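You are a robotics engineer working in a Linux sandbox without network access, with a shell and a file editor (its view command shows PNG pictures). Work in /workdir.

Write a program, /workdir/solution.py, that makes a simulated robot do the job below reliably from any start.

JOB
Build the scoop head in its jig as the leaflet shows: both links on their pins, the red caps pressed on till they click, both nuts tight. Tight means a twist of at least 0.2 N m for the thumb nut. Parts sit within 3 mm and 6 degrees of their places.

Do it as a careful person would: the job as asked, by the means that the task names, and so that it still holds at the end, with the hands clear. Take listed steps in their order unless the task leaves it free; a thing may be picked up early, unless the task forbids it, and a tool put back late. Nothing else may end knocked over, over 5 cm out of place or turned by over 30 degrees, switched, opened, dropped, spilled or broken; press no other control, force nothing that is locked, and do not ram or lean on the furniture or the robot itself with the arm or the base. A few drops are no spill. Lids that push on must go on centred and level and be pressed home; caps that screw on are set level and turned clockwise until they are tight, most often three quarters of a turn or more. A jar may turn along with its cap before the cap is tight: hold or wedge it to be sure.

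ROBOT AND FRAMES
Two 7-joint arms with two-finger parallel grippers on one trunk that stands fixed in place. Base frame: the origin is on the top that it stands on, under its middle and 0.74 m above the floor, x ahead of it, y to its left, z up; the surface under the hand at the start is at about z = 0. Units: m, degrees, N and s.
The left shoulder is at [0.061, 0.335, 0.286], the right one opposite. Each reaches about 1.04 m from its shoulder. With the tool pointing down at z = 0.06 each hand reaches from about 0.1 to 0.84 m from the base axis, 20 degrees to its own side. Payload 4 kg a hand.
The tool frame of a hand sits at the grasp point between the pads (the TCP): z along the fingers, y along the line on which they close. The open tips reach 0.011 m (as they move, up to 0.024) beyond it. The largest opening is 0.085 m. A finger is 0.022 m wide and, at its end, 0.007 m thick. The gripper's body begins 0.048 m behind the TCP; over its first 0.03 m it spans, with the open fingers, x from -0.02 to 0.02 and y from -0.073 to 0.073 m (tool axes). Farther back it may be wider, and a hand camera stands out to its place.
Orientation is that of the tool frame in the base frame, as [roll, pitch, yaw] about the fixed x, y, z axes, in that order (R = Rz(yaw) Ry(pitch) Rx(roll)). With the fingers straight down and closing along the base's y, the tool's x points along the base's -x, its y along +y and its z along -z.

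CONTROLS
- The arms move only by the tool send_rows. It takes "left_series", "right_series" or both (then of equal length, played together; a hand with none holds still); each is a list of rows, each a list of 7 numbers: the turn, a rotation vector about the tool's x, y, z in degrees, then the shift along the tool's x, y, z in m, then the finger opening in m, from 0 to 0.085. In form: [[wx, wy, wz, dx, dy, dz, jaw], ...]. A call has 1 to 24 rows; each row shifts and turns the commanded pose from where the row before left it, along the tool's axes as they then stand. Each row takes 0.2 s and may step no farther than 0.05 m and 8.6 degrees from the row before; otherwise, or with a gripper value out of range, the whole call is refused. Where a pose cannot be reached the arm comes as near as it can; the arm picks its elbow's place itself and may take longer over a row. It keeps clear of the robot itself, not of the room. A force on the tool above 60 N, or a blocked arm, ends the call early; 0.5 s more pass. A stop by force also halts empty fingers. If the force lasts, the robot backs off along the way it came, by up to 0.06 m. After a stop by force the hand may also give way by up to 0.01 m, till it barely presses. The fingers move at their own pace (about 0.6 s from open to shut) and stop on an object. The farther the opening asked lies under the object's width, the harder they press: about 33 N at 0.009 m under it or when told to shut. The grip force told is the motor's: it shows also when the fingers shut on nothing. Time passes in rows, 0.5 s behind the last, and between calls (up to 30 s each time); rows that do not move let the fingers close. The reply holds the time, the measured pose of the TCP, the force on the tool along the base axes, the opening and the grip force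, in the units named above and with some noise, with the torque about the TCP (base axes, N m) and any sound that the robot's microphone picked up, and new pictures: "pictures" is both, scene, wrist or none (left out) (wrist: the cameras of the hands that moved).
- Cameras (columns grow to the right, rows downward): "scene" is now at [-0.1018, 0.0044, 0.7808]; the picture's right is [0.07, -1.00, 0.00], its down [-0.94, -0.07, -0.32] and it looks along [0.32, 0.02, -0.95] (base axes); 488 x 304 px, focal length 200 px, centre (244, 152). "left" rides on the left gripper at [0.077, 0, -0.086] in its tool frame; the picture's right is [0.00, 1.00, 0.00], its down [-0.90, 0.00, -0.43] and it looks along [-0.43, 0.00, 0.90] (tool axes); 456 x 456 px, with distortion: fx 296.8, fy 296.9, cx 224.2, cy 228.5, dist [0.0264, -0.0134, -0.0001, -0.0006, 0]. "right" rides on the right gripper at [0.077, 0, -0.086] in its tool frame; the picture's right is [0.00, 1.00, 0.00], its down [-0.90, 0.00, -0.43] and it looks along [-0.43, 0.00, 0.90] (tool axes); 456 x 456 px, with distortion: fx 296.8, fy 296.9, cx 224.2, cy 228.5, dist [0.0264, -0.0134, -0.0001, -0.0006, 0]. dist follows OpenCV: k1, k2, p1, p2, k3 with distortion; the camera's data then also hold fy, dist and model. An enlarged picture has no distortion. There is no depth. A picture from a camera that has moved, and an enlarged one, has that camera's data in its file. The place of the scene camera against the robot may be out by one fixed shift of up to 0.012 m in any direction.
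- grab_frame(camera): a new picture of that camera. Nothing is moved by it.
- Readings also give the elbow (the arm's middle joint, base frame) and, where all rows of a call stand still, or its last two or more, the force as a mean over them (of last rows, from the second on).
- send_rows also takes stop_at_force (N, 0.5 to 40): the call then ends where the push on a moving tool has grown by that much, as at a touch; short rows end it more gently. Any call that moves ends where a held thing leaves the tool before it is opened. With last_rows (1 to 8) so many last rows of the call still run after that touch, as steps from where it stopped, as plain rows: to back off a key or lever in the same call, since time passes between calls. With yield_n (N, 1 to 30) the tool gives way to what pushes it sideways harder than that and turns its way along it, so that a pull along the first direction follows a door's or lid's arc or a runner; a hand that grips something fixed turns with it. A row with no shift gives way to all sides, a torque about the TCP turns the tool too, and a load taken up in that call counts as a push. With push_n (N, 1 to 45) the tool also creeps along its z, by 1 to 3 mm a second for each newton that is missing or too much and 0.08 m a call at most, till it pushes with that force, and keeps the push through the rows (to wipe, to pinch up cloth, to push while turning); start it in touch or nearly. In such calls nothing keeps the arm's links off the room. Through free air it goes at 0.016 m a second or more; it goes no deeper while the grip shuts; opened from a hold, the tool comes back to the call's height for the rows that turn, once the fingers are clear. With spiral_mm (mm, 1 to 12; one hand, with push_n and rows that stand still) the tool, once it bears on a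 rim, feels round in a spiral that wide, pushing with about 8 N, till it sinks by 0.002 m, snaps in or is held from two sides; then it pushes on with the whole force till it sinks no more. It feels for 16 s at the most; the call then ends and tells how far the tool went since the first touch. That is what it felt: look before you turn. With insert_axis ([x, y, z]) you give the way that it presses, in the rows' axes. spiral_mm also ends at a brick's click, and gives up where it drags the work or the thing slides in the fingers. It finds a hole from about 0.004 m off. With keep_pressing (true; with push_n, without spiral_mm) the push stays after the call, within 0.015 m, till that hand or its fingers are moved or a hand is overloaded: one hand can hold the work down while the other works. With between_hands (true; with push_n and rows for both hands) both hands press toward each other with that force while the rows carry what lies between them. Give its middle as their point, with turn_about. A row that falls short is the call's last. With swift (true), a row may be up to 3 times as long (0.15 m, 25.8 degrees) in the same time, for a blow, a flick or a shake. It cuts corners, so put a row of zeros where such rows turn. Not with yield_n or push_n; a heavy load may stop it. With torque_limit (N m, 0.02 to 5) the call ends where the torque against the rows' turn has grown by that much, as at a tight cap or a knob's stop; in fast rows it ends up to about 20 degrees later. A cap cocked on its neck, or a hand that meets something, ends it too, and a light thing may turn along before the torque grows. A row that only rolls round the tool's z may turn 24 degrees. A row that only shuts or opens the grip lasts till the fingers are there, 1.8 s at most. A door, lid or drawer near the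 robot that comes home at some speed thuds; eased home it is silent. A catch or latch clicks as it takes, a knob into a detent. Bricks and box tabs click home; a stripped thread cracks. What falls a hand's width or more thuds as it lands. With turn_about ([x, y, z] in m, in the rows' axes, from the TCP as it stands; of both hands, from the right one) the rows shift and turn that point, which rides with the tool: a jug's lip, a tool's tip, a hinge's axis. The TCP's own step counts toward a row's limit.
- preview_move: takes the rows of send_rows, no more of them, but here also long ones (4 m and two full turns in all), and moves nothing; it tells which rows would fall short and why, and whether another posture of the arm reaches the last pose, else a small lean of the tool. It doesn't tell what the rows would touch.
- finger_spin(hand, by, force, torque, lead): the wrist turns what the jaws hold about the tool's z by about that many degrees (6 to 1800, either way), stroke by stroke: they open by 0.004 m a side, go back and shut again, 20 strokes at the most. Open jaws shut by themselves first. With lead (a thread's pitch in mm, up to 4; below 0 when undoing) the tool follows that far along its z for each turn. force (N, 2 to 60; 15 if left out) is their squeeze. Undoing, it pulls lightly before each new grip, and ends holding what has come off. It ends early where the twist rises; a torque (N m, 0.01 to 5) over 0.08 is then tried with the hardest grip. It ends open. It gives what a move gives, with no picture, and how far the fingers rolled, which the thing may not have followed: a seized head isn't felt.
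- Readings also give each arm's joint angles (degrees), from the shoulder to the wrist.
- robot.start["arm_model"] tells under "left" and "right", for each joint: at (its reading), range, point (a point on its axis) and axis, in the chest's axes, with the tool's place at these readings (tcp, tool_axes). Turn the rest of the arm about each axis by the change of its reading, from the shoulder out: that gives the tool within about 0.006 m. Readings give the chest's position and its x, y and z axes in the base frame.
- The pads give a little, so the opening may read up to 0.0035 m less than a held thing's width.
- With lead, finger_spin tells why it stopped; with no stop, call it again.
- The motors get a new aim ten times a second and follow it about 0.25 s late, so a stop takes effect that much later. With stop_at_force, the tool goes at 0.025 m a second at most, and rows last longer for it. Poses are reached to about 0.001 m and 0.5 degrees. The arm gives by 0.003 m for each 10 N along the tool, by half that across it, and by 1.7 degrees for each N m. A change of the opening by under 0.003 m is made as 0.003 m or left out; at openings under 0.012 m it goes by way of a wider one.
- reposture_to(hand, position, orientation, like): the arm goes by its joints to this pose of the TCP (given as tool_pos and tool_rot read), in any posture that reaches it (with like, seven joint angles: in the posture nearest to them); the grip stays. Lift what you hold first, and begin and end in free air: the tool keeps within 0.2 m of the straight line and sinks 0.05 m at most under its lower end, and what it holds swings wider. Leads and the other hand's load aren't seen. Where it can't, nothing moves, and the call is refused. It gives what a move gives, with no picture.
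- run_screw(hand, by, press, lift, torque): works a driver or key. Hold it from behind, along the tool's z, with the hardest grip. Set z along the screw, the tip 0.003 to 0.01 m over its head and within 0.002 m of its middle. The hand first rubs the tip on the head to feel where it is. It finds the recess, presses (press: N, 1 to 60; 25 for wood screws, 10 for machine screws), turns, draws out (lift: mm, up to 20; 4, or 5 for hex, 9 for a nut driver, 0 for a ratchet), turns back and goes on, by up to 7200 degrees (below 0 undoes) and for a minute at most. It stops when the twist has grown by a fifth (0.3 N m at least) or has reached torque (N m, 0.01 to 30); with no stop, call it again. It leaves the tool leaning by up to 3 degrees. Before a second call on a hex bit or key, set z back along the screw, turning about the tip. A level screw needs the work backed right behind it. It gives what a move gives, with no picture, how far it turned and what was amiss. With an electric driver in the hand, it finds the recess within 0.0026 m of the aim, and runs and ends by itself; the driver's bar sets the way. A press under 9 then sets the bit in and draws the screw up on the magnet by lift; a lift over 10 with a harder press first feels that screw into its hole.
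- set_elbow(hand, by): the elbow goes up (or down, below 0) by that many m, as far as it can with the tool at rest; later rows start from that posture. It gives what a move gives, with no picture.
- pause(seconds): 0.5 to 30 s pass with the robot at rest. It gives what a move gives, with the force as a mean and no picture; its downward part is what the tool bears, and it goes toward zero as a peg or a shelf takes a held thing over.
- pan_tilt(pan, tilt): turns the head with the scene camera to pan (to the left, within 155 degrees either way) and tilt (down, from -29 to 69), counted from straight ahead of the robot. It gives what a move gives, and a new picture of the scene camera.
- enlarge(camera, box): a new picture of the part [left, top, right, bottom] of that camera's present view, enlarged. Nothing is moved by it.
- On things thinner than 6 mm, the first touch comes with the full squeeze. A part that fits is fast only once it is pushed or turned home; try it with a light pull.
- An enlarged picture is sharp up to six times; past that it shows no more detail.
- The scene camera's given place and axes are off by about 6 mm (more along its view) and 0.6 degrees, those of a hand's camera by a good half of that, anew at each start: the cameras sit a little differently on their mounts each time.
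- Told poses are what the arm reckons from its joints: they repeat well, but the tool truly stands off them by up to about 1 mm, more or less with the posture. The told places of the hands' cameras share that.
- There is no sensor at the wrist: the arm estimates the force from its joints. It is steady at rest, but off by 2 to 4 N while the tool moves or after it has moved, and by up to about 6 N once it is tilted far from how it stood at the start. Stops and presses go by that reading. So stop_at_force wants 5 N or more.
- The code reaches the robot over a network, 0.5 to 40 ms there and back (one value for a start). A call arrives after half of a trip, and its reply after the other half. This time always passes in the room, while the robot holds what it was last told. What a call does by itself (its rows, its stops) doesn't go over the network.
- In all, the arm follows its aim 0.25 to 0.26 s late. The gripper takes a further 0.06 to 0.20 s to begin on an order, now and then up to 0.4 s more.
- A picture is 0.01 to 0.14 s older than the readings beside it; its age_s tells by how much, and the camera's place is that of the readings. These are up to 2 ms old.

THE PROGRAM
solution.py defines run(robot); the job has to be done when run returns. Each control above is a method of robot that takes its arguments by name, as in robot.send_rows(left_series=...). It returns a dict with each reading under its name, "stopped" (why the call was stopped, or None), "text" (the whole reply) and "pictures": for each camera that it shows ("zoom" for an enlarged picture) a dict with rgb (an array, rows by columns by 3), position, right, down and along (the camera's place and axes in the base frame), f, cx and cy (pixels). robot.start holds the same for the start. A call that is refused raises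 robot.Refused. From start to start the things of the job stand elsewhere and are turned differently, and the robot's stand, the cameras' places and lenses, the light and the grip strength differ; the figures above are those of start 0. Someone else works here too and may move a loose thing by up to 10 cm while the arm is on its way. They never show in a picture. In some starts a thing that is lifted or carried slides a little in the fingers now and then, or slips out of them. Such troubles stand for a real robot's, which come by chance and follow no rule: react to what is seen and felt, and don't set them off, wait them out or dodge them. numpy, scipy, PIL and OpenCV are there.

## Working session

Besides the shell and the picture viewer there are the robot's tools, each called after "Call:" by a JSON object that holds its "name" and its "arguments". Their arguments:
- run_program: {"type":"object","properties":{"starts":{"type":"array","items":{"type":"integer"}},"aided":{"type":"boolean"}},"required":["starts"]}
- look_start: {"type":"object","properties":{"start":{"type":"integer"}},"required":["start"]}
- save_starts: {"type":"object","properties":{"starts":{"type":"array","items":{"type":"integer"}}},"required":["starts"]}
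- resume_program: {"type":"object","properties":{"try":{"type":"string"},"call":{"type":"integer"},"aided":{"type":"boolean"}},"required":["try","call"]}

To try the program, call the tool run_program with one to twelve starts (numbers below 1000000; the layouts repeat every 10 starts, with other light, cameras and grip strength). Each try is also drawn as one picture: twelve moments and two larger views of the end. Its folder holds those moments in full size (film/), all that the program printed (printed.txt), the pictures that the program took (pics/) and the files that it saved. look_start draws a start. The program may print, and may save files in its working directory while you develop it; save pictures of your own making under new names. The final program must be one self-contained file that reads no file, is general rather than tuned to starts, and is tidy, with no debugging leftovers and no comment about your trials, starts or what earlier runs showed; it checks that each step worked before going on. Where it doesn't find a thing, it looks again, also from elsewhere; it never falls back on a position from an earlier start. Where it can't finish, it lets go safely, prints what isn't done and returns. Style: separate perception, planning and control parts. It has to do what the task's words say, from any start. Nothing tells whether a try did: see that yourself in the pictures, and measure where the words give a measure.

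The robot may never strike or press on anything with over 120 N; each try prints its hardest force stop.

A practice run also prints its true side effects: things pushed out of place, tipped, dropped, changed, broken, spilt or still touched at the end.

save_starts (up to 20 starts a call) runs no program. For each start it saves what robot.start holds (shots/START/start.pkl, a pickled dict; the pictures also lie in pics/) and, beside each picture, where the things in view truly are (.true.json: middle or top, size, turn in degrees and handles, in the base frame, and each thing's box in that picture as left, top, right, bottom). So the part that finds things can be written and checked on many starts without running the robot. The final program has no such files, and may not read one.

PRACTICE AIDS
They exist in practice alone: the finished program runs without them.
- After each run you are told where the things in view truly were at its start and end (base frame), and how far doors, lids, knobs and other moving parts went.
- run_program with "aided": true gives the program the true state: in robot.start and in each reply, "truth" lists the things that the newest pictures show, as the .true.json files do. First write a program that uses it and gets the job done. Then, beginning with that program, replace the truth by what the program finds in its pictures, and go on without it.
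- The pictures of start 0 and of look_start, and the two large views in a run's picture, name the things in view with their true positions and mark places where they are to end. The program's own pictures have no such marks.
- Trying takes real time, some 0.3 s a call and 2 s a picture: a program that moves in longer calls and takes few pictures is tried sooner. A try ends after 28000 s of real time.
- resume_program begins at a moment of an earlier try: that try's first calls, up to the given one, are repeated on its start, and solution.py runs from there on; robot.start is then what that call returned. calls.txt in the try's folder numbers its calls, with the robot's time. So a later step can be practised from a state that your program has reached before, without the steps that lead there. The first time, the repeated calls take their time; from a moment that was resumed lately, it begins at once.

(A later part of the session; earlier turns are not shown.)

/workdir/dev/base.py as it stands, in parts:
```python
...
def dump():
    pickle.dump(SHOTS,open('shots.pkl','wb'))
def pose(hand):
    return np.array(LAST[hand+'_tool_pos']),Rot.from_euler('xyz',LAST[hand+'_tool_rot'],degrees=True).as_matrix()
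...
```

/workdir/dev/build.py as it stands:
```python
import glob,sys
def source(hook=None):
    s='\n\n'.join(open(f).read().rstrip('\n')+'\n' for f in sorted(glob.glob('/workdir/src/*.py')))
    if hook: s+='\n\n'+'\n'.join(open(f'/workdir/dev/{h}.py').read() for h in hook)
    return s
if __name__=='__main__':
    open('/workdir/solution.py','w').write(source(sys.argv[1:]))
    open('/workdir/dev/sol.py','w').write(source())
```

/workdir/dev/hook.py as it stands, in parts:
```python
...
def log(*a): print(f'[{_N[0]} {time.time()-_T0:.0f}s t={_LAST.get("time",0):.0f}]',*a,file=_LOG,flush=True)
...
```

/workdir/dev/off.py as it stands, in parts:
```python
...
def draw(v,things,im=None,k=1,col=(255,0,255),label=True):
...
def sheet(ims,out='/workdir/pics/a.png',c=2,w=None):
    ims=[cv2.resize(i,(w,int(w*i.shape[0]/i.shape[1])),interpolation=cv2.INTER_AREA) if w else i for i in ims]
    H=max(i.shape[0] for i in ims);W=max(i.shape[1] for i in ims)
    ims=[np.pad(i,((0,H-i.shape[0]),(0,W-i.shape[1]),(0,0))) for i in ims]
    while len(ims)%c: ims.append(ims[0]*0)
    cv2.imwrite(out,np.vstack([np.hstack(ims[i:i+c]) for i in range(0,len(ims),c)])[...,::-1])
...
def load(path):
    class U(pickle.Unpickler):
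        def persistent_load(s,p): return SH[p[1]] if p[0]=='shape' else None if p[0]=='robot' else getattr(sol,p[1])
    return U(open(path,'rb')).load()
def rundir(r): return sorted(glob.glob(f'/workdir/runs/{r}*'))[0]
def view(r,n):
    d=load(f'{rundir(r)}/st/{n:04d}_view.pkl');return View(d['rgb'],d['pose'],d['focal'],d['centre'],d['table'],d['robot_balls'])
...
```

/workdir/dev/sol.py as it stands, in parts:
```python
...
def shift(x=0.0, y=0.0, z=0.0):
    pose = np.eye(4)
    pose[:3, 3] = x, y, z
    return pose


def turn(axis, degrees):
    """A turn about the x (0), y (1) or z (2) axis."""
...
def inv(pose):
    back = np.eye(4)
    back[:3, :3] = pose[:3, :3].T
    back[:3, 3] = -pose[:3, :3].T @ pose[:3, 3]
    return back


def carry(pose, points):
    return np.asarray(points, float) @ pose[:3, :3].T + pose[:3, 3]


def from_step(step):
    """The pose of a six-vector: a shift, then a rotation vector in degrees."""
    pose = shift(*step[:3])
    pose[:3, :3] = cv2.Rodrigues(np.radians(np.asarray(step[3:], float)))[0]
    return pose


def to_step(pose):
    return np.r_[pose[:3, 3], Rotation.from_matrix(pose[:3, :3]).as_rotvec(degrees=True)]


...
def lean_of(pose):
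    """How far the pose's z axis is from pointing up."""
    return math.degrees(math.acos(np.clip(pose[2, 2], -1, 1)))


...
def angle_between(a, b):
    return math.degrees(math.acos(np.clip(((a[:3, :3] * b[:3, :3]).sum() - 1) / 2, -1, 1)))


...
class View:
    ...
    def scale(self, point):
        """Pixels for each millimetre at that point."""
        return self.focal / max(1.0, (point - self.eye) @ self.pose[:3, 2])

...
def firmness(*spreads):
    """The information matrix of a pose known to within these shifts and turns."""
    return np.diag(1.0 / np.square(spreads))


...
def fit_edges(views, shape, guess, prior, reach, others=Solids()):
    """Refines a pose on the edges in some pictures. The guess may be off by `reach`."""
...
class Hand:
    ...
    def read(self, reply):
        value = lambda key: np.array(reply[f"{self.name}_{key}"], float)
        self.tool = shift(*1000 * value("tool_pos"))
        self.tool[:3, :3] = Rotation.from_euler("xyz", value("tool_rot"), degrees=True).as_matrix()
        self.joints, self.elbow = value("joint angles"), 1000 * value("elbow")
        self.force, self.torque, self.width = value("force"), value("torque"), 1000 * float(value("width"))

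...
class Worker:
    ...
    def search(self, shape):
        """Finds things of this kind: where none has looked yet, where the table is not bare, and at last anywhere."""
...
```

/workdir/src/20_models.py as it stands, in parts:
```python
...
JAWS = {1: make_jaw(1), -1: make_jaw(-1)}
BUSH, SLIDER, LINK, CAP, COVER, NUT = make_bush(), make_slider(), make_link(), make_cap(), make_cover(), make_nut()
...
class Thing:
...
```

View /workdir/pics/a.png

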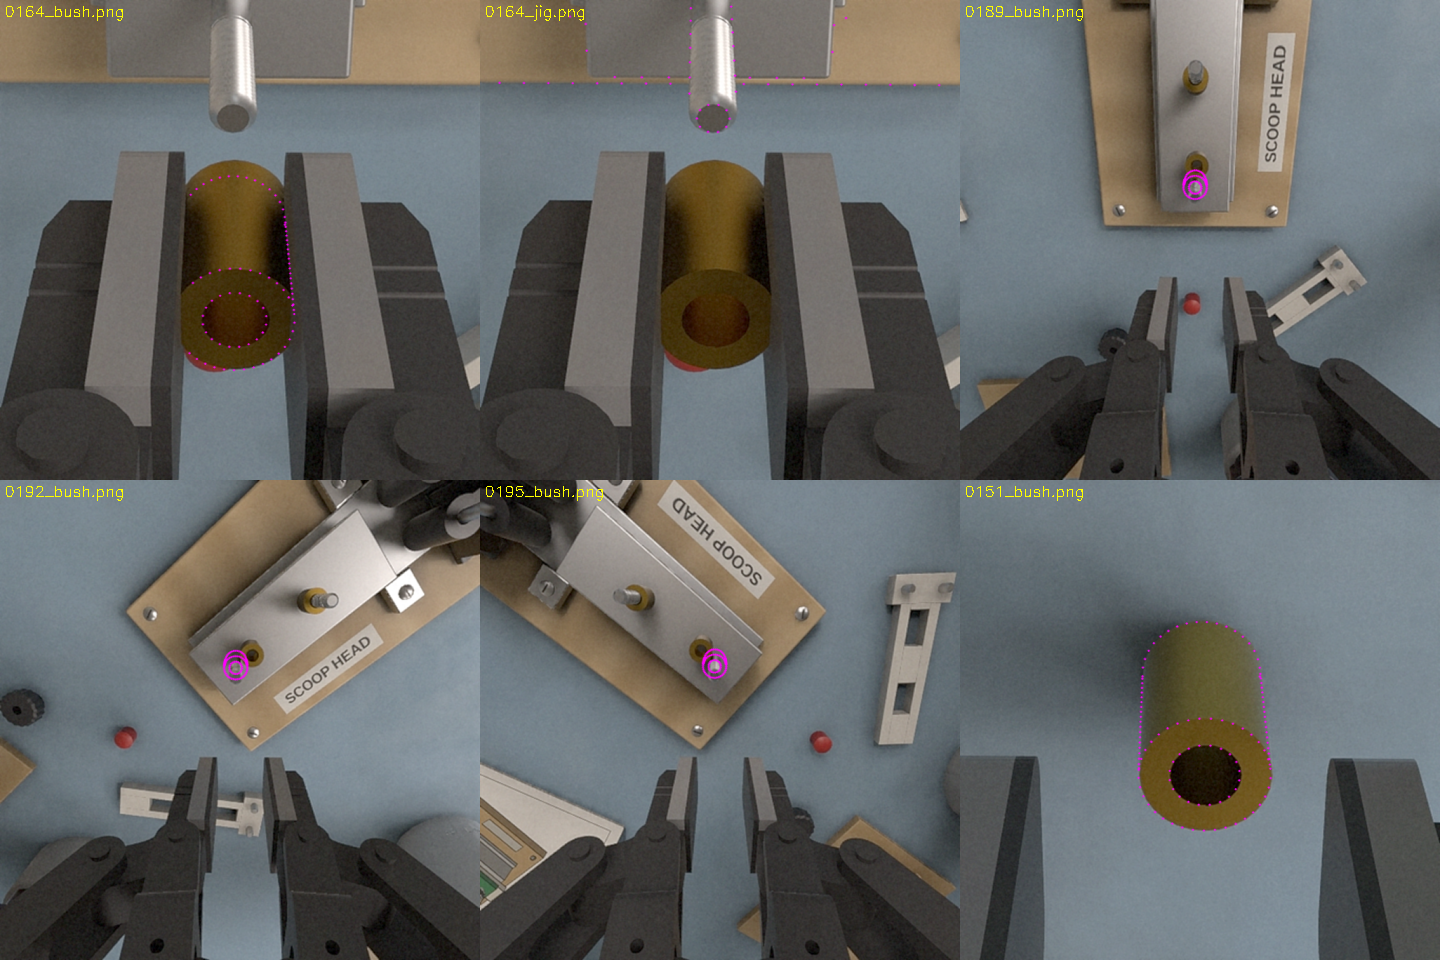

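```bash
cd /workdir; cat > dev/checks.py <<'EOF'
import glob,re,sys,collections
res=collections.defaultdict(list)
for d in sorted(sum((glob.glob(f'/workdir/runs/{p}_*') for p in sys.argv[1:]),[])):
    try: L=open(d+'/log.txt').read().split('\n')
    except: continue
    cur=None
    for l in L:
        m=re.search(r'\] seen_in_place (left|right) (.*)',l)
        if m: cur=m[2].strip(); views=[]; last=None; n=re.match(r'\[(\d+)',l)[1]; continue
        if cur:
            m=re.search(r' fit (.*?) \[(\d+)\] .* d \[(.*)\] sup ([\d.]+)',l)
            if m and (m[1] in cur):
                if views and views[-1][0]==m[2]: views.pop()
                views.append((m[2],[float(x) for x in m[3].split()],float(m[4])))
            if 'seen_in_place ->' in l or '=== STEP' in l or '] press' in l:
                res[cur].append((d[-2:],n,'True' in l,views)); cur=None
for k,v in res.items():
    print(k,len(v),'first sup:',' '.join(f'{x[3][0][2]:.2f}'[1:] if x[3] else '-' for x in v))
    for s,n,ok,views in v:
        if not ok or len(views)>1: print('    ',s,n,ok,[(a,[round(x,1) for x in d[:3]],c) for a,d,c in views])
EOF
python3 dev/checks.py 025 029 031; grep -h -A8 '\] press' runs/0{25,29,31}_*/log.txt | grep 'press' | grep -v 'right jaw' | head -40
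```

```text
left jaw 28 first sup: .96 .93 .96 .94 .88 .93 .96 .96 .93 .96 .83 .87 .96 .98 .97 .91 .97 .95 .98 .92 .95 .93 .92 .92 .98 .95 .96 .87
right jaw 28 first sup: .98 .98 .97 .94 .92 .89 .97 .95 .95 .93 .97 .95 .96 .95 .96 .95 .94 .93 .98 .94 .93 .93 .90 .92 .94 .96 .95 .86
front bush 28 first sup: .88 .92 .91 .84 .91 .81 .85 .81 .96 .91 .78 .86 .82 .93 .86 .82 .80 .00 .95 .86 .91 .87 .84 .85 .85 .91 .83 .86
back bush 28 first sup: .88 .83 .92 .96 .88 .79 .77 .81 .96 .88 .76 .89 .92 .94 .85 .82 .87 .74 .85 .85 .86 .84 .80 .88 .47 .86 .87 .78
     66 186 False [('189', [-0.7, 0.0, 0.1], 0.47), ('192', [-0.5, -0.4, -0.0], 0.4), ('195', [-0.4, 0.7, 0.1], 0.42)]
slider 28 first sup: .88 .96 .93 .91 .95 .90 .95 .97 .95 .93 .96 .81 .95 .96 .97 .97 .91 .97 .93 .96 .93 .92 .93 .96 .96 .94 .98 .74
left link 28 first sup: .97 .99 .97 .00 .00 .89 .00 .00 .00 .00 .97 .98 .98 .97 .96 .99 .00 .98 .98 .99 .00 .99 .97 .98 .97 .98 .98 .30
     69 1140 False [('1143', [0.4, -0.4, -0.1], 0.3), ('1146', [0.4, -0.3, -0.5], 0.35), ('1149', [1.1, 0.5, -0.0], 0.33)]
right link 28 first sup: .98 .99 .95 .97 .86 .91 .97 .99 .97 .99 .98 .97 .98 .00 .97 .99 .99 .99 .98 .98 .00 .97 .00 .99 .99 .99 .99 .30
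     69 1219 False [('1222', [0.6, 0.5, 0.1], 0.3), ('1225', [0.6, 0.9, 0.3], 0.3), ('1228', [0.9, 2.8, 0.1], 0.84)]
left cap 28 first sup: .94 .95 .96 .94 .84 .87 .98 .93 .93 .93 .89 .89 .98 .93 .92 .93 .93 .92 .93 .93 .92 .91 .97 .90 .95 .90 .90 .88
right cap 27 first sup: .90 .95 .98 .89 .93 .94 .91 .98 .97 .95 .91 .93 .92 .94 .88 .93 .96 .93 .95 .96 .95 .93 .96 .98 .93 .95 .93
cover 27 first sup: .98 .88 .94 .93 .67 .97 .95 .96 .94 .95 .97 .94 .91 .91 .90 .94 .92 .98 .88 .89 .96 .94 .95 .90 .89 .95 .92
front nut 27 first sup: .94 .87 .83 .76 .74 .76 .82 .88 .92 .86 .83 .81 .89 .87 .76 .79 .89 .96 .83 .80 .92 .80 .80 .89 .83 .75 .90
back nut 26 first sup: .81 .74 .82 .80 .80 .79 .97 .80 .82 .79 .85 .78 .85 .91 .94 .91 .88 .76 .73 .93 .86 .75 .83 .77 .79 .84
[94 134s t=105]   press -> 0.7435255343660003 2.6s
[95 148s t=120]   press -> 0.7250372277994899 2.6s
[78 105s t=81]   press -> 0.5308967415775214 2.9s
[97 142s t=118]   press -> 1.4595249340001146 2.6s
[80 123s t=87]   press -> 1.3451224815521101 2.7s
[180 311s t=245]   press -> 1.0956116361752066 2.6s
[99 170s t=136]   press -> 0.8926642274317942 3.0s
[80 112s t=87]   press -> 0.6392243879229795 2.4s
[81 124s t=85]   press -> 0.5844703522908503 3.0s
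[79 110s t=92]   press -> 1.2575785921001454 2.5s
[93 140s t=118]   press -> 0.6235523234593501 3.1s
[290 492s t=389]   press -> 0.9331262354190812 2.9s
[74 107s t=85]   press -> 1.2370272136879947 2.7s
[78 105s t=85]   press -> 1.4262803687171584 2.4s
[85 128s t=108]   press -> 1.0154044720290045 1.8s
[113 168s t=145]   press -> 2.141581695308318 3.1s
[88 108s t=84]   press -> 0.7337119966231569 2.4s
[76 107s t=84]   press -> -0.06218833342362018 2.8s
[88 171s t=102]   press -> 0.8800799420639862 5.1s
[106 214s t=132]   press -> 0.8142567748178635 3.5s
[85 146s t=86]   press -> 0.975256315817731 3.6s
[91 173s t=113]   press -> 1.2035959588025236 3.1s
[87 157s t=94]   press -> 0.7615642361016626 2.8s
[151 343s t=222]   press -> 2.2369745277646302 3.7s
[109 227s t=138]   press -> 0.10934057230119265 3.5s
[196 397s t=238] press right back bush 
[198 402s t=243]   press -> -0.23121704417924605 4.7s
[189 392s t=237]   press -> 1.1050288786432816 3.9s
[107 200s t=127]   press -> 1.076235419503135 4.3s
[87 165s t=96]   press -> 1.381565171255616 2.8s
[1150 2030s t=1212] press right left link 
[1152 2036s t=1217]   press -> 0.4570954378939547 6.7s
[1229 2172s t=1303] press right right link 
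[1231 2179s t=1308]   press -> 0.49486110026859365 6.7s
```

```bash
cd /workdir; cat > dev/sliderx.py <<'EOF'
import glob,re,sys,math
for d in sorted(sum((glob.glob(f'/workdir/runs/{p}_*') for p in sys.argv[1:]),[])):
    try: L=open(d+'/log.txt').read().split('\n')
    except: continue
    out=[];step=''
    for i,l in enumerate(L):
        if '=== STEP' in l: 
            s=l.split('STEP ')[1]
            if s!=step and out: out.append('|')
            step=s
        m=re.search(r' fit (jig|slider) \[(.*?)\] \(([-\d.]+),([-\d.]+),([-\d.]+) yaw ([-\d.]+).* sup ([\d.]+)',l)
        if m:
            x,y,yaw,sup=map(float,(m[3],m[4],m[6],m[7]))
            if m[1]=='jig': J=x,y,math.radians(yaw)
            elif step in('slider','left link','right link','left cap'): out.append(f"{(x-J[0])*math.cos(J[2])+(y-J[1])*math.sin(J[2])+45:.1f}/{int(sup*100)}")
        if "{'stop_at_force': 7}" in l:
            p=re.search(r'\[ *([-\d.]+) +([-\d.]+) +([-\d.]+) *\]',l); q=re.search(r'\[ *([-\d.]+) +([-\d.]+) +([-\d.]+) *\]',L[i-1]); r=re.search(r'stopped in row (\d+)',l)
            F=re.search(r'F (\[.*?\])',l)[1]
            out.append(f"push {math.hypot(float(p[1])-float(q[1]),float(p[2])-float(q[2])):.1f} row {r[1] if r else '-'} {F}")
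    print(d[-2:],' '.join(out)[:230])
EOF
python3 dev/sliderx.py 029 031
```

```text
50 push 6.1 row - [ 1.3  8.4 -2.5] 1.5/91 1.4/93 | 1.3/95 0.8/97 | 1.0/95 0.1/92 | -0.4/93 -0.2/90 | | | |
51 push 5.6 row 7 [0.5 2.1 2.1] 1.0/96 1.1/96 | 1.1/92 0.3/92 | 0.2/94 0.4/91 | -0.4/74 0.5/93 | | | |
52 push 4.2 row 6 [-0.5  1.4  3.8] 0.9/77 0.8/81 | 1.2/94 2.6/78 | -0.0/77 -0.7/95 | -1.5/90 -1.2/88 | | | |
53 push 6.3 row - [-5.2  1.8  0.3] 1.2/96 1.2/95 | 1.4/93 1.0/85 | 1.3/97 0.3/87 | -0.3/94 0.0/94 | | | |
54 push 5.9 row 7 [ 1.6  1.8 -1.2] 1.3/95 1.3/96 | 1.3/87 -1.1/94 | -1.1/94 -0.4/94 | -0.5/96 -0.4/94 | | | |
55 
56 push 5.0 row 6 [-1.7  0.4 -1. ] 1.6/94 1.6/97 | 1.9/90 0.7/94 | 1.0/95 0.0/93 | -0.0/0 -0.4/84 | | | |
57 push 4.1 row 7 [1.3 3.7 1.1] 1.0/94 1.0/97 | 1.1/91 1.1/95 | 1.1/85 -0.3/79 | -0.2/0 0.0/92 | | | |
58 push 4.7 row 7 [-2.3  0.2  4.3] 1.0/95 1.0/91 | 0.9/92 0.7/98 | 1.0/99 0.8/93 | 0.7/0 0.6/86 | | | |
59 push 5.1 row 6 [-2.  -1.  -1.9] 1.7/97 1.6/97 | 1.3/91 1.5/99 | 1.4/96 0.7/68 -0.1/54 -0.0/54 -0.1/53 -0.2/60 -0.1/56 -0.1/60 -0.2/66 -0.4/93 | -0.3/0 0.3/94 | | | |
60 push 7.3 row - [0.9 1.3 4.8] 1.6/91 1.5/93 | 1.2/90 1.0/97 | 1.3/98 0.2/96 | -0.2/91 -0.6/91 | | | |
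61 push 6.3 row - [1.1 4.6 0.6] 1.4/96 1.4/96 | 1.4/94 0.9/96 | 0.8/91 0.6/92 | 0.7/82 0.7/98 | | | |
62 push 6.4 row - [3.3 1.5 2.9] 1.4/92 1.3/93 | 1.5/95 1.2/93 | 0.8/87 -0.1/86 | -1.1/97 -0.4/98 | | | |
63 push 5.3 row 7 [ 0.7 -0.1  1.5] 1.3/96 1.4/92 | 1.4/93 1.0/92 | 1.4/98 1.3/93 | 1.2/0 -0.4/91 | | | |
64 push 5.2 row 6 [ 1.9 -0.1 -0.5] 1.4/93 1.4/93 | 1.5/92 0.2/91 | -0.0/83 0.3/77 | 0.4/0 0.7/70 | | | |
65 push 4.7 row 7 [0.6 0.6 0.9] 1.5/96 1.5/96 | 1.4/93 1.0/99 | 0.9/92 0.9/86 | 1.1/83 0.6/96 | | | |
66 push 5.5 row 7 [-0.8  1.4  0.6] 1.2/96 1.3/96 | 1.4/91 0.7/98 | 0.7/92 0.7/85 | -0.3/93 0.2/94 | | | |
67 push 5.6 row 7 [-1.2  1.5  3.4] 1.1/95 1.0/94 | 0.8/95 -0.2/96 | 0.0/95 -0.1/94 | 2.8/61 3.7/59 | | | |
68 push 4.8 row 7 [0.4 1.  4.5] 1.2/98 1.2/98 | 1.6/94 0.7/92 | 0.9/96 0.5/99 | 0.6/95 0.1/90 | | | |
69 push 2.4 row 3 [1.6 0.3 4. ] -2.1/76 -2.2/74 | -2.2/56 -2.0/59 -2.5/64 -0.3/71 -0.2/77 -0.3/76 -0.6/65 -0.6/68 -1.0/66 -0.8/45 -0.5/50 -0.8/55 -0.2/41 -0.2/38 -0.2/38 -0.2/38 -0.2/39 -0.2/38 0.1/51 0.4/50 0.7/53 0.2/41 0.2/41 2.7/
```

```bash
cd /workdir; cat dev/off.py; ls runs/031_start66/st | awk -F_ '$1>=156 && $1<=170' | tr '\n' ' '; for d in runs/0{25,29,31}_*; do grep -h 'fit_held' $d/log.txt | sed "s/^\[[^]]*\]/${d: -2}/" ; done | awk '{ if ($NF<0.8 || $0 ~ /d \[ *-?[3-9]\./ ) print }' | cut -c1-150
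```

```text
"""offline helpers"""
import pickle,sys,time,numpy as np,cv2
sys.path.insert(0,'/workdir/dev')
from sol import *
np.set_printoptions(precision=1,suppress=True,linewidth=200,legacy='1.25')
def tool_of(r,h):
    T=shift(*np.array(r[h+'_tool_pos'])*1000);T[:3,:3]=Rotation.from_euler('xyz',r[h+'_tool_rot'],degrees=True).as_matrix();return T
def cam_of(p):
    T=shift(*np.array(p['position'])*1000);U,_,V=np.linalg.svd(np.array([p['right'],p['down'],p['along']]).T);T[:3,:3]=U@V;return T
ARMS={h:ArmModel(h,(60,y,286)) for h,y in(('left',330),('right',-330))}
def robot_balls(st):
    b=[MAST]
    for h,a in ARMS.items():
        T=tool_of(st,h);b+=[a.column,a.limb_balls(T,np.array(st[h+'_elbow'])*1000),carry_balls(T,hand_balls(st[h+'_width']*1000))]
    return np.concatenate(b)
def mosaic(s):
    st,t=pickle.load(open(f'/workdir/runs/011_start{s}/tiles.pkl','rb'))
    im=np.vstack([np.hstack([z['rgb'] for z in t[4*r:4*r+4]]) for r in range(4)])
    return st,View(im,cam_of(t[0]),t[0]['f'],(t[0]['cx']-.5,t[0]['cy']-.5),table_colour(im),robot_balls(st)+(0,0,0,8))
PAL=[(BLUE,(60,90,140)),(NEUTRAL,(130,130,130)),(WOOD,(170,130,80)),(PALE,(230,230,230)),(DARK,(20,20,20)),(GREEN,(0,200,0)),(ORANGE,(255,120,0)),(RED,(255,0,0)),(YELLOW,(255,255,0)),(BLOCKED,(90,0,90))]
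def flagpic(v):
    o=np.zeros(v.rgb.shape,np.uint8);o[:]=(0,255,255)
    for f,c in PAL:o[v.flags&f>0]=c
    return o
def draw(v,things,im=None,k=1,col=(255,0,255),label=True):
    if im is None:
        im=cv2.resize(v.rgb,None,fx=k,fy=k,interpolation=cv2.INTER_CUBIC);im=(255*(im/255.)**.7).astype(np.uint8)
    for t in things:
        eye=carry(inv(t.pose),v.eye);e=t.shape.edges_from(eye);e=e[~t.shape.solids.grown(-.15).hide(eye,e[:,:3])]
        for u in v.project(carry(t.pose,e[:,:3])):
            if abs(u).max()<4000: cv2.circle(im,(int(((u[0]+.5)*k-.5)*16),int(((u[1]+.5)*k-.5)*16)),16,col,-1,cv2.LINE_AA,4)
        u=v.project(t.centre)*k
        if label and abs(u).max()<4000: cv2.putText(im,t.shape.name,(int(u[0])+12,int(u[1])-12),0,.5,(255,255,0),1)
    return im
def sheet(ims,out='/workdir/pics/a.png',c=2,w=None):
    ims=[cv2.resize(i,(w,int(w*i.shape[0]/i.shape[1])),interpolation=cv2.INTER_AREA) if w else i for i in ims]
    H=max(i.shape[0] for i in ims);W=max(i.shape[1] for i in ims)
    ims=[np.pad(i,((0,H-i.shape[0]),(0,W-i.shape[1]),(0,0))) for i in ims]
    while len(ims)%c: ims.append(ims[0]*0)
    cv2.imwrite(out,np.vstack([np.hstack(ims[i:i+c]) for i in range(0,len(ims),c)])[...,::-1])
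import sol,glob,os
SH={s.name:s for s in [JIG,BOARD,LEAFLET,*PARTS_LIST]}
def load(path):
    class U(pickle.Unpickler):
        def persistent_load(s,p): return SH[p[1]] if p[0]=='shape' else None if p[0]=='robot' else getattr(sol,p[1])
    return U(open(path,'rb')).load()
def rundir(r): return sorted(glob.glob(f'/workdir/runs/{r}*'))[0]
def view(r,n):
    d=load(f'{rundir(r)}/st/{n:04d}_view.pkl');return View(d['rgb'],d['pose'],d['focal'],d['centre'],d['table'],d['robot_balls'])
def desc(p): return f'({p[0,3]:.1f},{p[1,3]:.1f},{p[2,3]:.1f} yaw {yaw_of(p):.1f} lean {lean_of(p):.1f})'
def crop(v,p,half,size=400,gamma=.7):
    p=np.array(p,float);u=v.project(p);s=v.scale(p)*half;k=size/2/s
    im=cv2.warpAffine(v.rgb,np.array([[k,0,size/2-u[0]*k],[0,k,size/2-u[1]*k]]),(size,size),flags=cv2.INTER_CUBIC)
    return (255*(im/255.)**gamma).astype(np.uint8)
def views_of(r): return [int(os.path.basename(f)[:4]) for f in sorted(glob.glob(rundir(r)+'/st/*_view.pkl'))]
def seen_in(r,p,first=0,last=9999,least=0):
    out=[]
    for n in views_of(r):
        if first<=n<=last:
            v=view(r,n);p=np.array(p,float)
            if v.contains(v.project(p),15) and v.scale(p)>least and not balls_hide(v.robot_balls,v.eye,p[None])[0]: out.append((n,v))
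    return out
def tag(im,t): return cv2.putText(np.ascontiguousarray(im),str(t),(4,16),0,.55,(0,255,0),1)
0156_held_back_bush.pkl 0163_view.pkl 0164_fit_held_bush.pkl 0164_fit_jig.pkl 0164_view.pkl 52     fit_held slider [381] (249.2,139.5,110.9 yaw -135.2 lean 0.2) d [-0.05 -0.38 -0.22  0.01  0.18 -0.27] sup 0.78
53     fit_held cap [316] (-142.8,-68.9,114.9 yaw -179.9 lean 6.0) d [-6.   -0.27  3.27  0.01  5.99 -0.  ] sup 0.38
54     fit_held cap [362] (333.1,-68.0,111.7 yaw -0.2 lean 0.2) d [ 0.32  0.11 -0.09  0.01 -0.12  0.  ] sup 0.44
57     fit_held slider [218] (226.2,-175.6,112.7 yaw -90.8 lean 0.1) d [ 0.13 -0.48 -0.03  0.04  0.27  0.  ] sup 0.72
59     fit_held link [330] (190.3,90.5,111.9 yaw -108.9 lean 0.9) d [-0.45  0.09  0.17 -0.02 -0.77  0.19] sup 0.75
59     fit_held link [358] (190.6,90.1,111.3 yaw -108.4 lean 0.4) d [ 0.22  0.01 -0.1  -0.03 -0.18  0.02] sup 0.78
66     fit_held bush [164] (227.4,-117.4,109.8 yaw -45.1 lean 4.7) d [-5.15  0.73 -1.69 -0.02  4.58  0.  ] sup 0.82
67     fit_held left jaw [104] (361.0,-167.6,111.1 yaw 90.6 lean 4.2) d [-3.93  0.09 -1.05  0.05  4.33  0.25] sup 0.91
```

```bash
cd /workdir/dev; python3 build.py; cat > _t.py <<'EOF'
from off import *
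r='031_start66'
v=view(r,164); ns,shape,guess,res=load(rundir(r)+'/st/0164_fit_held_bush.pkl')
job,hand,name,seat=load(rundir(r)+'/st/0156_held_back_bush.pkl')
held=hand.held; tool=guess@inv(held.pose)
axes = block_diag(held.pose[:3, :3], held.pose[:3, :3])
f=fit_edges([v],shape,guess,axes.T @ firmness(1.5, 0.5, 0.8, 0.3, 0.7, .1) @ axes, 2)
print(to_step(inv(guess)@f.pose),f.support)
ims=[draw(v,[Thing(shape,guess)],k=1.3),draw(v,[Thing(shape,f.pose)],k=1.3)]
out=[]
for x,z,t in itertools.product((-5, 0, 5), (-3, 0, 4), (-8, 0, 8)):
    g=tool @ shift(x, 0, z + 20) @ turn(1, t) @ shift(z=-20) @ held.pose
    f=fit_edges([v],shape,g,axes.T @ firmness(3, 0.5, 2, 0.3, 4, .2) @ axes,3)
    out.append((f.support,f.pose,(x,z,t)))
for s,p,g in sorted(out,key=lambda o:-o[0])[:12]: print(round(s,2),to_step(inv(guess)@p),g)
for reach in (3,4,5):
    f=fit_edges([v],shape,guess,axes.T @ firmness(3, 0.5, 1.5, 0.3, 0.7, .1) @ axes, reach);print(reach,to_step(inv(guess)@f.pose),f.support)
ims.append(draw(v,[Thing(shape,f.pose)],k=1.3))
print(v.rgb.shape,v.scale(guess[:3,3]))
sheet(ims,c=3,w=500)
EOF
python3 _t.py
```

```text
[-0.9 -0.1  0.4  0.   0.3 -0. ] 0.4502341312374297
0.82 [-5.2  0.7 -1.7 -0.   4.6  0. ] (-5, 0, -8)
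0.79 [-5.1  0.7 -1.9 -0.   4.1 -0. ] (-5, 4, 0)
0.78 [-6.1  0.7 -2.5 -0.1  5.4  0. ] (-5, 4, -8)
0.78 [-4.7  0.8 -1.6 -0.   3.5  0. ] (-5, 4, 8)
0.75 [-0.8  0.8  1.8  0.2  0.2  0. ] (0, 0, 8)
0.74 [-0.6  0.8  2.1  0.2  0.3 -0. ] (0, -3, 0)
0.74 [-0.7  0.8  1.9  0.2  0.3 -0. ] (0, 0, 0)
0.74 [ 8.9 -0.3  8.6  0.1 -5.2  0. ] (5, -3, 8)
0.74 [-1.2  0.8  1.6  0.2  0.9 -0. ] (0, -3, -8)
0.73 [-0.3  0.8  2.3  0.1  0.   0. ] (0, -3, 8)
0.73 [ -2.7   0.8  -3.3  -0.  -14.3  -0. ] (-5, 0, 8)
0.69 [ 2.2  0.8 -4.5 -0.  12.7  0. ] (5, 4, 0)
3 [-0.7  0.8  1.9  0.2  0.2 -0. ] 0.7421454611673192
4 [-1.   0.9  1.6  0.2  0.3 -0. ] 0.7557573213570244
5 [-1.2  0.9  1.3  0.2  0.4 -0. ] 0.8045609382652814
(456, 456, 3) 8.49255353186419
```

View /workdir/pics/a.png

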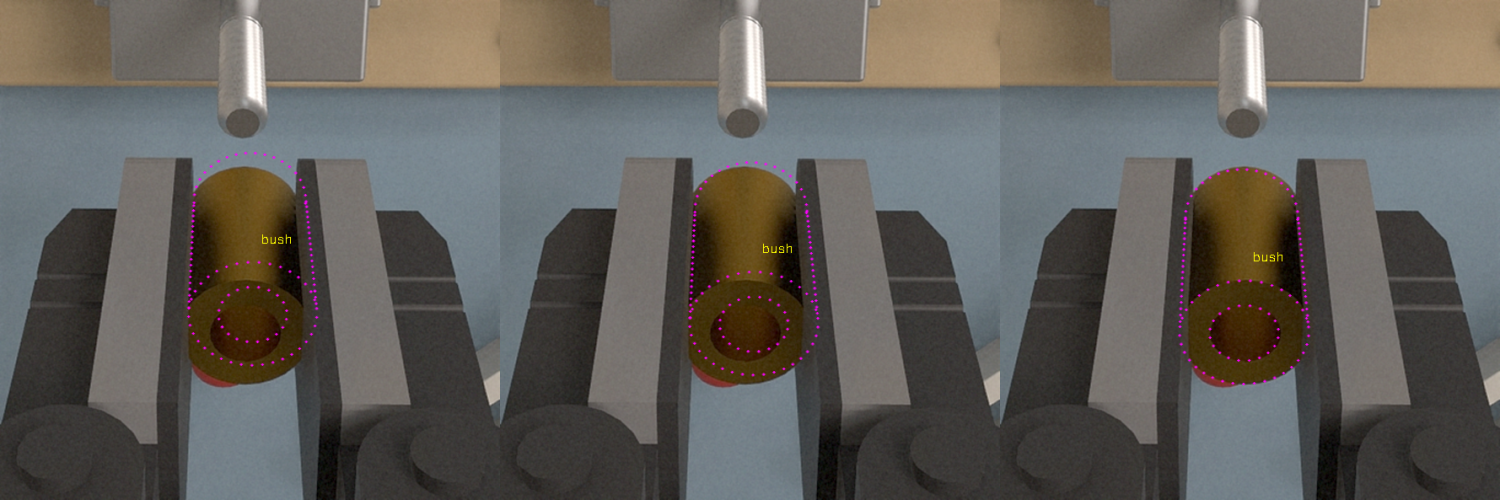

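```bash
cd /workdir/dev; cat > heldset.py <<'EOF'
from off import *
MOUNT=shift(77,0,-86); MOUNT[:3,:3]=np.array([[0,1,0],[-.9026,0,-.4305],[-.4305,0,.9026]]).T
def cases(runs=('025','028','029','031')):
    for r in runs:
        for f in sorted(glob.glob(f'/workdir/runs/{r}_*/st/*_fit_held_*.pkl')):
            run=f.split('/')[3]; ns,shape,guess,res=load(f)
            try: v=view(run,ns[0])
            except Exception: continue
            yield run,ns[0],v,shape,guess,res,v.pose@inv(MOUNT)
if __name__=='__main__':
    import collections
    c=collections.defaultdict(list)
    for run,n,v,shape,guess,res,tool in cases():
        a,b=inv(tool)@guess,inv(tool)@res
        c[shape.name].append(np.r_[carry(b,shape.centre)-carry(a,shape.centre),to_step(b@inv(a))[3:]])
    for k,x in c.items():
        x=np.array(x); print(k,len(x),'median',np.median(x,0),'sd',x.std(0),'max',abs(x).max(0))
EOF
python3 heldset.py
```

```text
left jaw 39 median [-0.  -0.3  0.  -0.   0.2  0.1] sd [0.4 0.4 1.  0.1 1.  0.6] max [0.9 1.2 4.6 0.2 4.3 2.3]
right jaw 37 median [-0.1 -0.1  0.1 -0.  -0.  -0. ] sd [0.9 0.4 1.3 0.1 0.4 0.8] max [4.7 0.9 7.7 0.5 0.7 3.8]
bush 81 median [-0.2 -0.3  0.3  0.   0.  -0. ] sd [0.6 0.3 0.6 0.1 0.5 0. ] max [4.4 0.9 1.7 0.2 4.6 0.1]
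slider 49 median [-0.1 -0.1  0.1 -0.  -0.2 -0. ] sd [0.3 0.3 0.9 0.  0.6 0.2] max [0.9 0.8 4.1 0.1 3.3 0.7]
link 135 median [-0.1 -0.1 -0.1 -0.   0.1 -0. ] sd [0.4 0.3 0.4 0.  0.5 0.3] max [2.2 0.9 1.9 0.2 4.3 1.3]
cap 86 median [-0.2 -0.3  0.3  0.   0.   0. ] sd [0.7 0.3 0.8 0.1 0.8 0. ] max [5.2 1.1 3.3 0.2 6.  0. ]
cover 43 median [-0.  -0.3  0.2 -0.  -0.2  0. ] sd [0.5 0.2 0.4 0.  0.2 0.1] max [1.6 0.9 1.3 0.2 1.1 0.4]
nut 72 median [ 0.  -0.2  0.1 -0.   0.1 -0. ] sd [0.3 0.3 0.7 0.  0.1 0. ] max [0.8 0.8 4.9 0.1 0.4 0.1]
```

```bash
cd /workdir/dev; cat > heldbench.py <<'EOF'
from heldset import *
import collections,multiprocessing as mp
def v1(view, held, tool):
    shape = held.shape if lean_of(held.pose) > 110 else held.shape.fallen
    swing = 3 if held.shape in JAWS.values() else 0.5 if shape.symmetry else 0.1
    axes = block_diag(held.pose[:3, :3], held.pose[:3, :3]); believed = tool @ held.pose
    def merit(fit):
        return fit.support - 0.01 * math.dist(carry(fit.pose, shape.centre), carry(believed, shape.centre)) - 0.005 * angle_between(fit.pose, believed)
    firm, slack = (axes.T @ firmness(*s) @ axes for s in ((1.5, 0.5, 0.8, 0.3, 0.7, swing), (3, 0.5, 2, 0.3, 4, 2 * swing)))
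    fits = [fit_edges([view], shape, believed, firm, reach) for reach in (2, 5)]
    if max(fit.support for fit in fits) < 0.8:
        slides = itertools.product((-4, 0, 4), (-3, 0, 4), (-8, 0, 8))
        rough = max((fit_edges([view], held.shape.fallen, tool @ shift(x, 0, z + 20) @ turn(1, tilt) @ shift(z=-20) @ held.pose, slack, 3) for x, z, tilt in slides), key=merit)
        fits.append(fit_edges([view], shape, rough.pose, firm, 1.5))
    return max(fits, key=merit)
def v2(view, held, tool):
    shape = held.shape if lean_of(held.pose) > 110 else held.shape.fallen
    swing = 3 if held.shape in JAWS.values() else 0.5 if shape.symmetry else 0.1
    axes = block_diag(held.pose[:3, :3], held.pose[:3, :3]); believed = tool @ held.pose
    def merit(fit):
        return fit.support - 0.006 * math.dist(carry(fit.pose, shape.centre), carry(believed, shape.centre)) - 0.006 * angle_between(fit.pose, believed)
    firm, slack = (axes.T @ firmness(*s) @ axes for s in ((1.5, 0.5, 0.8, 0.3, 0.7, swing), (3, 0.5, 2, 0.3, 4, 2 * swing)))
    fit = fit_edges([view], shape, believed, firm, 2)
    if fit.support > 0.88: return fit
    slides = itertools.product((-4, 0, 4), (-3, 0, 4), (-8, 0, 8))
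    rough = max((fit_edges([view], held.shape.fallen, tool @ shift(x, 0, z + 20) @ turn(1, tilt) @ shift(z=-20) @ held.pose, slack if tilt else firm, 3) for x, z, tilt in slides), key=merit)
    other = fit_edges([view], shape, rough.pose, firm, 1.5)
    return other if other.support > fit.support + 0.05 else fit
V=dict(cur=sol.fit_held,v1=v1,v2=v2)
def work(c):
    run,n,v,shape,guess,res,tool=c
    rng=np.random.default_rng(n); out=[]
    ref=res
    if run=='031_start66' and n==164: ref=guess@from_step([-1.2,.9,1.3,.2,.4,0])
    for kind in ('none','small','big','tilt'):
        x,z,t={'none':(0,0,0),'small':(rng.uniform(-2,2),rng.uniform(-2,2),0),'big':(rng.uniform(-5,5),rng.uniform(-4,4),0),'tilt':(rng.uniform(-3,3),rng.uniform(-3,3),rng.uniform(-7,7))}[kind]
        held=Thing(shape,shift(x,0,z+20)@turn(1,t)@shift(z=-20)@inv(tool)@guess)
        for name,f in V.items():
            t0=time.time(); fit=f(v,held,tool)
            P=shape.corners[shape.corners[:,2]<.1]
            e=carry(inv(tool)@fit.pose,P)-carry(inv(tool)@ref,P)
            out.append((shape.name.split()[-1],kind,name,np.hypot(*e[:,:2].T).max(),abs(e[:,2]).max(),fit.support,time.time()-t0,run,n))
    return out
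if __name__=='__main__':
    C=[c for c in cases() if lean_of(c[5])<10 and not(c[0] in('029_start53','029_start54') and c[1] in(316,362))]
    C=[c for i,c in enumerate(C) if i%3==0 or c[3] is BUSH]
    with mp.Pool(2) as p: R=sum(p.map(work,C,4),[])
    pickle.dump(R,open('heldbench.pkl','wb'))
    for sh in sorted({r[0] for r in R}):
        for kind in ('none','small','big','tilt'):
            print(f'{sh:7s}{kind:6s}',end='')
            for name in V:
                x=np.array([r[3:7] for r in R if r[:3]==(sh,kind,name)])
                print(f' | {name} n{len(x)} med {np.median(x[:,0]):.2f} >1.3:{(x[:,0]>1.3).sum():2d} >2.5:{(x[:,0]>2.5).sum():2d} lost:{(x[:,2]<.66).sum():2d} t{x[:,3].mean():.2f}',end='')
            print()
EOF
OMP_NUM_THREADS=1 OPENBLAS_NUM_THREADS=1 timeout 570 python3 heldbench.py
```

```text
bush   none   | cur n81 med 0.00 >1.3: 1 >2.5: 1 lost: 0 t0.01 | v1 n81 med 0.00 >1.3: 0 >2.5: 0 lost: 0 t0.02 | v2 n81 med 0.00 >1.3: 0 >2.5: 0 lost: 0 t0.06
bush   small  | cur n81 med 0.20 >1.3: 1 >2.5: 1 lost: 0 t0.05 | v1 n81 med 0.22 >1.3: 0 >2.5: 0 lost: 0 t0.03 | v2 n81 med 0.20 >1.3: 0 >2.5: 0 lost: 0 t0.08
bush   big    | cur n81 med 0.33 >1.3:12 >2.5: 8 lost: 0 t0.14 | v1 n81 med 0.33 >1.3: 4 >2.5: 0 lost: 0 t0.09 | v2 n81 med 0.37 >1.3: 5 >2.5: 3 lost: 0 t0.16
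bush   tilt   | cur n81 med 0.46 >1.3:31 >2.5:16 lost: 0 t0.10 | v1 n81 med 0.46 >1.3:26 >2.5:11 lost: 0 t0.07 | v2 n81 med 0.33 >1.3:17 >2.5: 9 lost: 0 t0.15
cap    none   | cur n27 med 0.00 >1.3: 0 >2.5: 0 lost: 0 t0.01 | v1 n27 med 0.00 >1.3: 0 >2.5: 0 lost: 0 t0.02 | v2 n27 med 0.00 >1.3: 0 >2.5: 0 lost: 0 t0.08
cap    small  | cur n27 med 0.21 >1.3: 0 >2.5: 0 lost: 0 t0.02 | v1 n27 med 0.20 >1.3: 0 >2.5: 0 lost: 0 t0.03 | v2 n27 med 0.15 >1.3: 0 >2.5: 0 lost: 0 t0.09
cap    big    | cur n27 med 0.24 >1.3: 2 >2.5: 1 lost: 0 t0.12 | v1 n27 med 0.24 >1.3: 1 >2.5: 1 lost: 0 t0.11 | v2 n27 med 0.24 >1.3: 2 >2.5: 1 lost: 0 t0.16
cap    tilt   | cur n27 med 0.18 >1.3: 2 >2.5: 0 lost: 0 t0.12 | v1 n27 med 0.18 >1.3: 1 >2.5: 0 lost: 0 t0.11 | v2 n27 med 0.20 >1.3: 3 >2.5: 1 lost: 1 t0.17
cover  none   | cur n12 med 0.00 >1.3: 0 >2.5: 0 lost: 1 t0.03 | v1 n12 med 0.00 >1.3: 0 >2.5: 0 lost: 1 t0.04 | v2 n12 med 0.00 >1.3: 0 >2.5: 0 lost: 1 t0.05
cover  small  | cur n12 med 0.14 >1.3: 1 >2.5: 0 lost: 1 t0.05 | v1 n12 med 0.04 >1.3: 1 >2.5: 0 lost: 1 t0.06 | v2 n12 med 0.04 >1.3: 1 >2.5: 0 lost: 1 t0.10
cover  big    | cur n12 med 0.04 >1.3: 1 >2.5: 1 lost: 1 t0.15 | v1 n12 med 0.05 >1.3: 0 >2.5: 0 lost: 1 t0.17 | v2 n12 med 0.05 >1.3: 0 >2.5: 0 lost: 1 t0.18
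cover  tilt   | cur n12 med 0.07 >1.3: 0 >2.5: 0 lost: 1 t0.11 | v1 n12 med 0.06 >1.3: 0 >2.5: 0 lost: 1 t0.10 | v2 n12 med 0.06 >1.3: 0 >2.5: 0 lost: 1 t0.18
jaw    none   | cur n25 med 0.07 >1.3: 0 >2.5: 0 lost: 0 t0.03 | v1 n25 med 0.07 >1.3: 1 >2.5: 1 lost: 1 t0.04 | v2 n25 med 0.07 >1.3: 1 >2.5: 1 lost: 1 t0.09
jaw    small  | cur n25 med 0.16 >1.3: 0 >2.5: 0 lost: 0 t0.07 | v1 n25 med 0.16 >1.3: 1 >2.5: 0 lost: 1 t0.04 | v2 n25 med 0.17 >1.3: 1 >2.5: 1 lost: 1 t0.11
jaw    big    | cur n25 med 0.22 >1.3: 1 >2.5: 0 lost: 0 t0.12 | v1 n25 med 0.25 >1.3: 2 >2.5: 1 lost: 1 t0.08 | v2 n25 med 0.22 >1.3: 2 >2.5: 1 lost: 1 t0.19
jaw    tilt   | cur n25 med 0.58 >1.3: 5 >2.5: 3 lost: 0 t0.16 | v1 n25 med 0.83 >1.3: 6 >2.5: 2 lost: 1 t0.11 | v2 n25 med 0.27 >1.3: 3 >2.5: 2 lost: 1 t0.23
link   none   | cur n45 med 0.00 >1.3: 0 >2.5: 0 lost: 0 t0.01 | v1 n45 med 0.01 >1.3: 0 >2.5: 0 lost: 0 t0.02 | v2 n45 med 0.01 >1.3: 1 >2.5: 1 lost: 0 t0.02
link   small  | cur n45 med 0.22 >1.3: 1 >2.5: 0 lost: 0 t0.06 | v1 n45 med 0.18 >1.3: 0 >2.5: 0 lost: 0 t0.06 | v2 n45 med 0.20 >1.3: 1 >2.5: 1 lost: 0 t0.08
link   big    | cur n45 med 0.16 >1.3: 0 >2.5: 0 lost: 0 t0.15 | v1 n45 med 0.26 >1.3: 0 >2.5: 0 lost: 0 t0.11 | v2 n45 med 0.18 >1.3: 1 >2.5: 1 lost: 0 t0.18
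link   tilt   | cur n45 med 0.41 >1.3: 4 >2.5: 0 lost: 0 t0.13 | v1 n45 med 0.25 >1.3: 3 >2.5: 0 lost: 0 t0.10 | v2 n45 med 0.30 >1.3: 2 >2.5: 0 lost: 0 t0.17
nut    none   | cur n26 med 0.00 >1.3: 0 >2.5: 0 lost: 0 t0.02 | v1 n26 med 0.01 >1.3: 1 >2.5: 1 lost: 0 t0.02 | v2 n26 med 0.00 >1.3: 0 >2.5: 0 lost: 0 t0.02
nut    small  | cur n26 med 0.31 >1.3: 0 >2.5: 0 lost: 0 t0.04 | v1 n26 med 0.33 >1.3: 0 >2.5: 0 lost: 0 t0.03 | v2 n26 med 0.29 >1.3: 0 >2.5: 0 lost: 0 t0.04
nut    big    | cur n26 med 0.68 >1.3: 6 >2.5: 1 lost: 0 t0.08 | v1 n26 med 0.70 >1.3: 5 >2.5: 0 lost: 0 t0.07 | v2 n26 med 0.41 >1.3: 2 >2.5: 0 lost: 0 t0.14
nut    tilt   | cur n26 med 0.75 >1.3: 7 >2.5: 2 lost: 0 t0.06 | v1 n26 med 0.70 >1.3: 7 >2.5: 1 lost: 0 t0.09 | v2 n26 med 0.63 >1.3: 5 >2.5: 0 lost: 0 t0.15
slider none   | cur n16 med 0.00 >1.3: 0 >2.5: 0 lost: 0 t0.05 | v1 n16 med 0.00 >1.3: 0 >2.5: 0 lost: 0 t0.07 | v2 n16 med 0.00 >1.3: 0 >2.5: 0 lost: 0 t0.10
slider small  | cur n16 med 0.08 >1.3: 2 >2.5: 0 lost: 0 t0.07 | v1 n16 med 0.09 >1.3: 0 >2.5: 0 lost: 0 t0.10 | v2 n16 med 0.07 >1.3: 0 >2.5: 0 lost: 0 t0.17
slider big    | cur n16 med 0.11 >1.3: 1 >2.5: 0 lost: 0 t0.24 | v1 n16 med 0.10 >1.3: 0 >2.5: 0 lost: 0 t0.17 | v2 n16 med 0.10 >1.3: 0 >2.5: 0 lost: 0 t0.29
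slider tilt   | cur n16 med 0.08 >1.3: 0 >2.5: 0 lost: 0 t0.32 | v1 n16 med 0.09 >1.3: 0 >2.5: 0 lost: 0 t0.28 | v2 n16 med 0.11 >1.3: 0 >2.5: 0 lost: 0 t0.38
```

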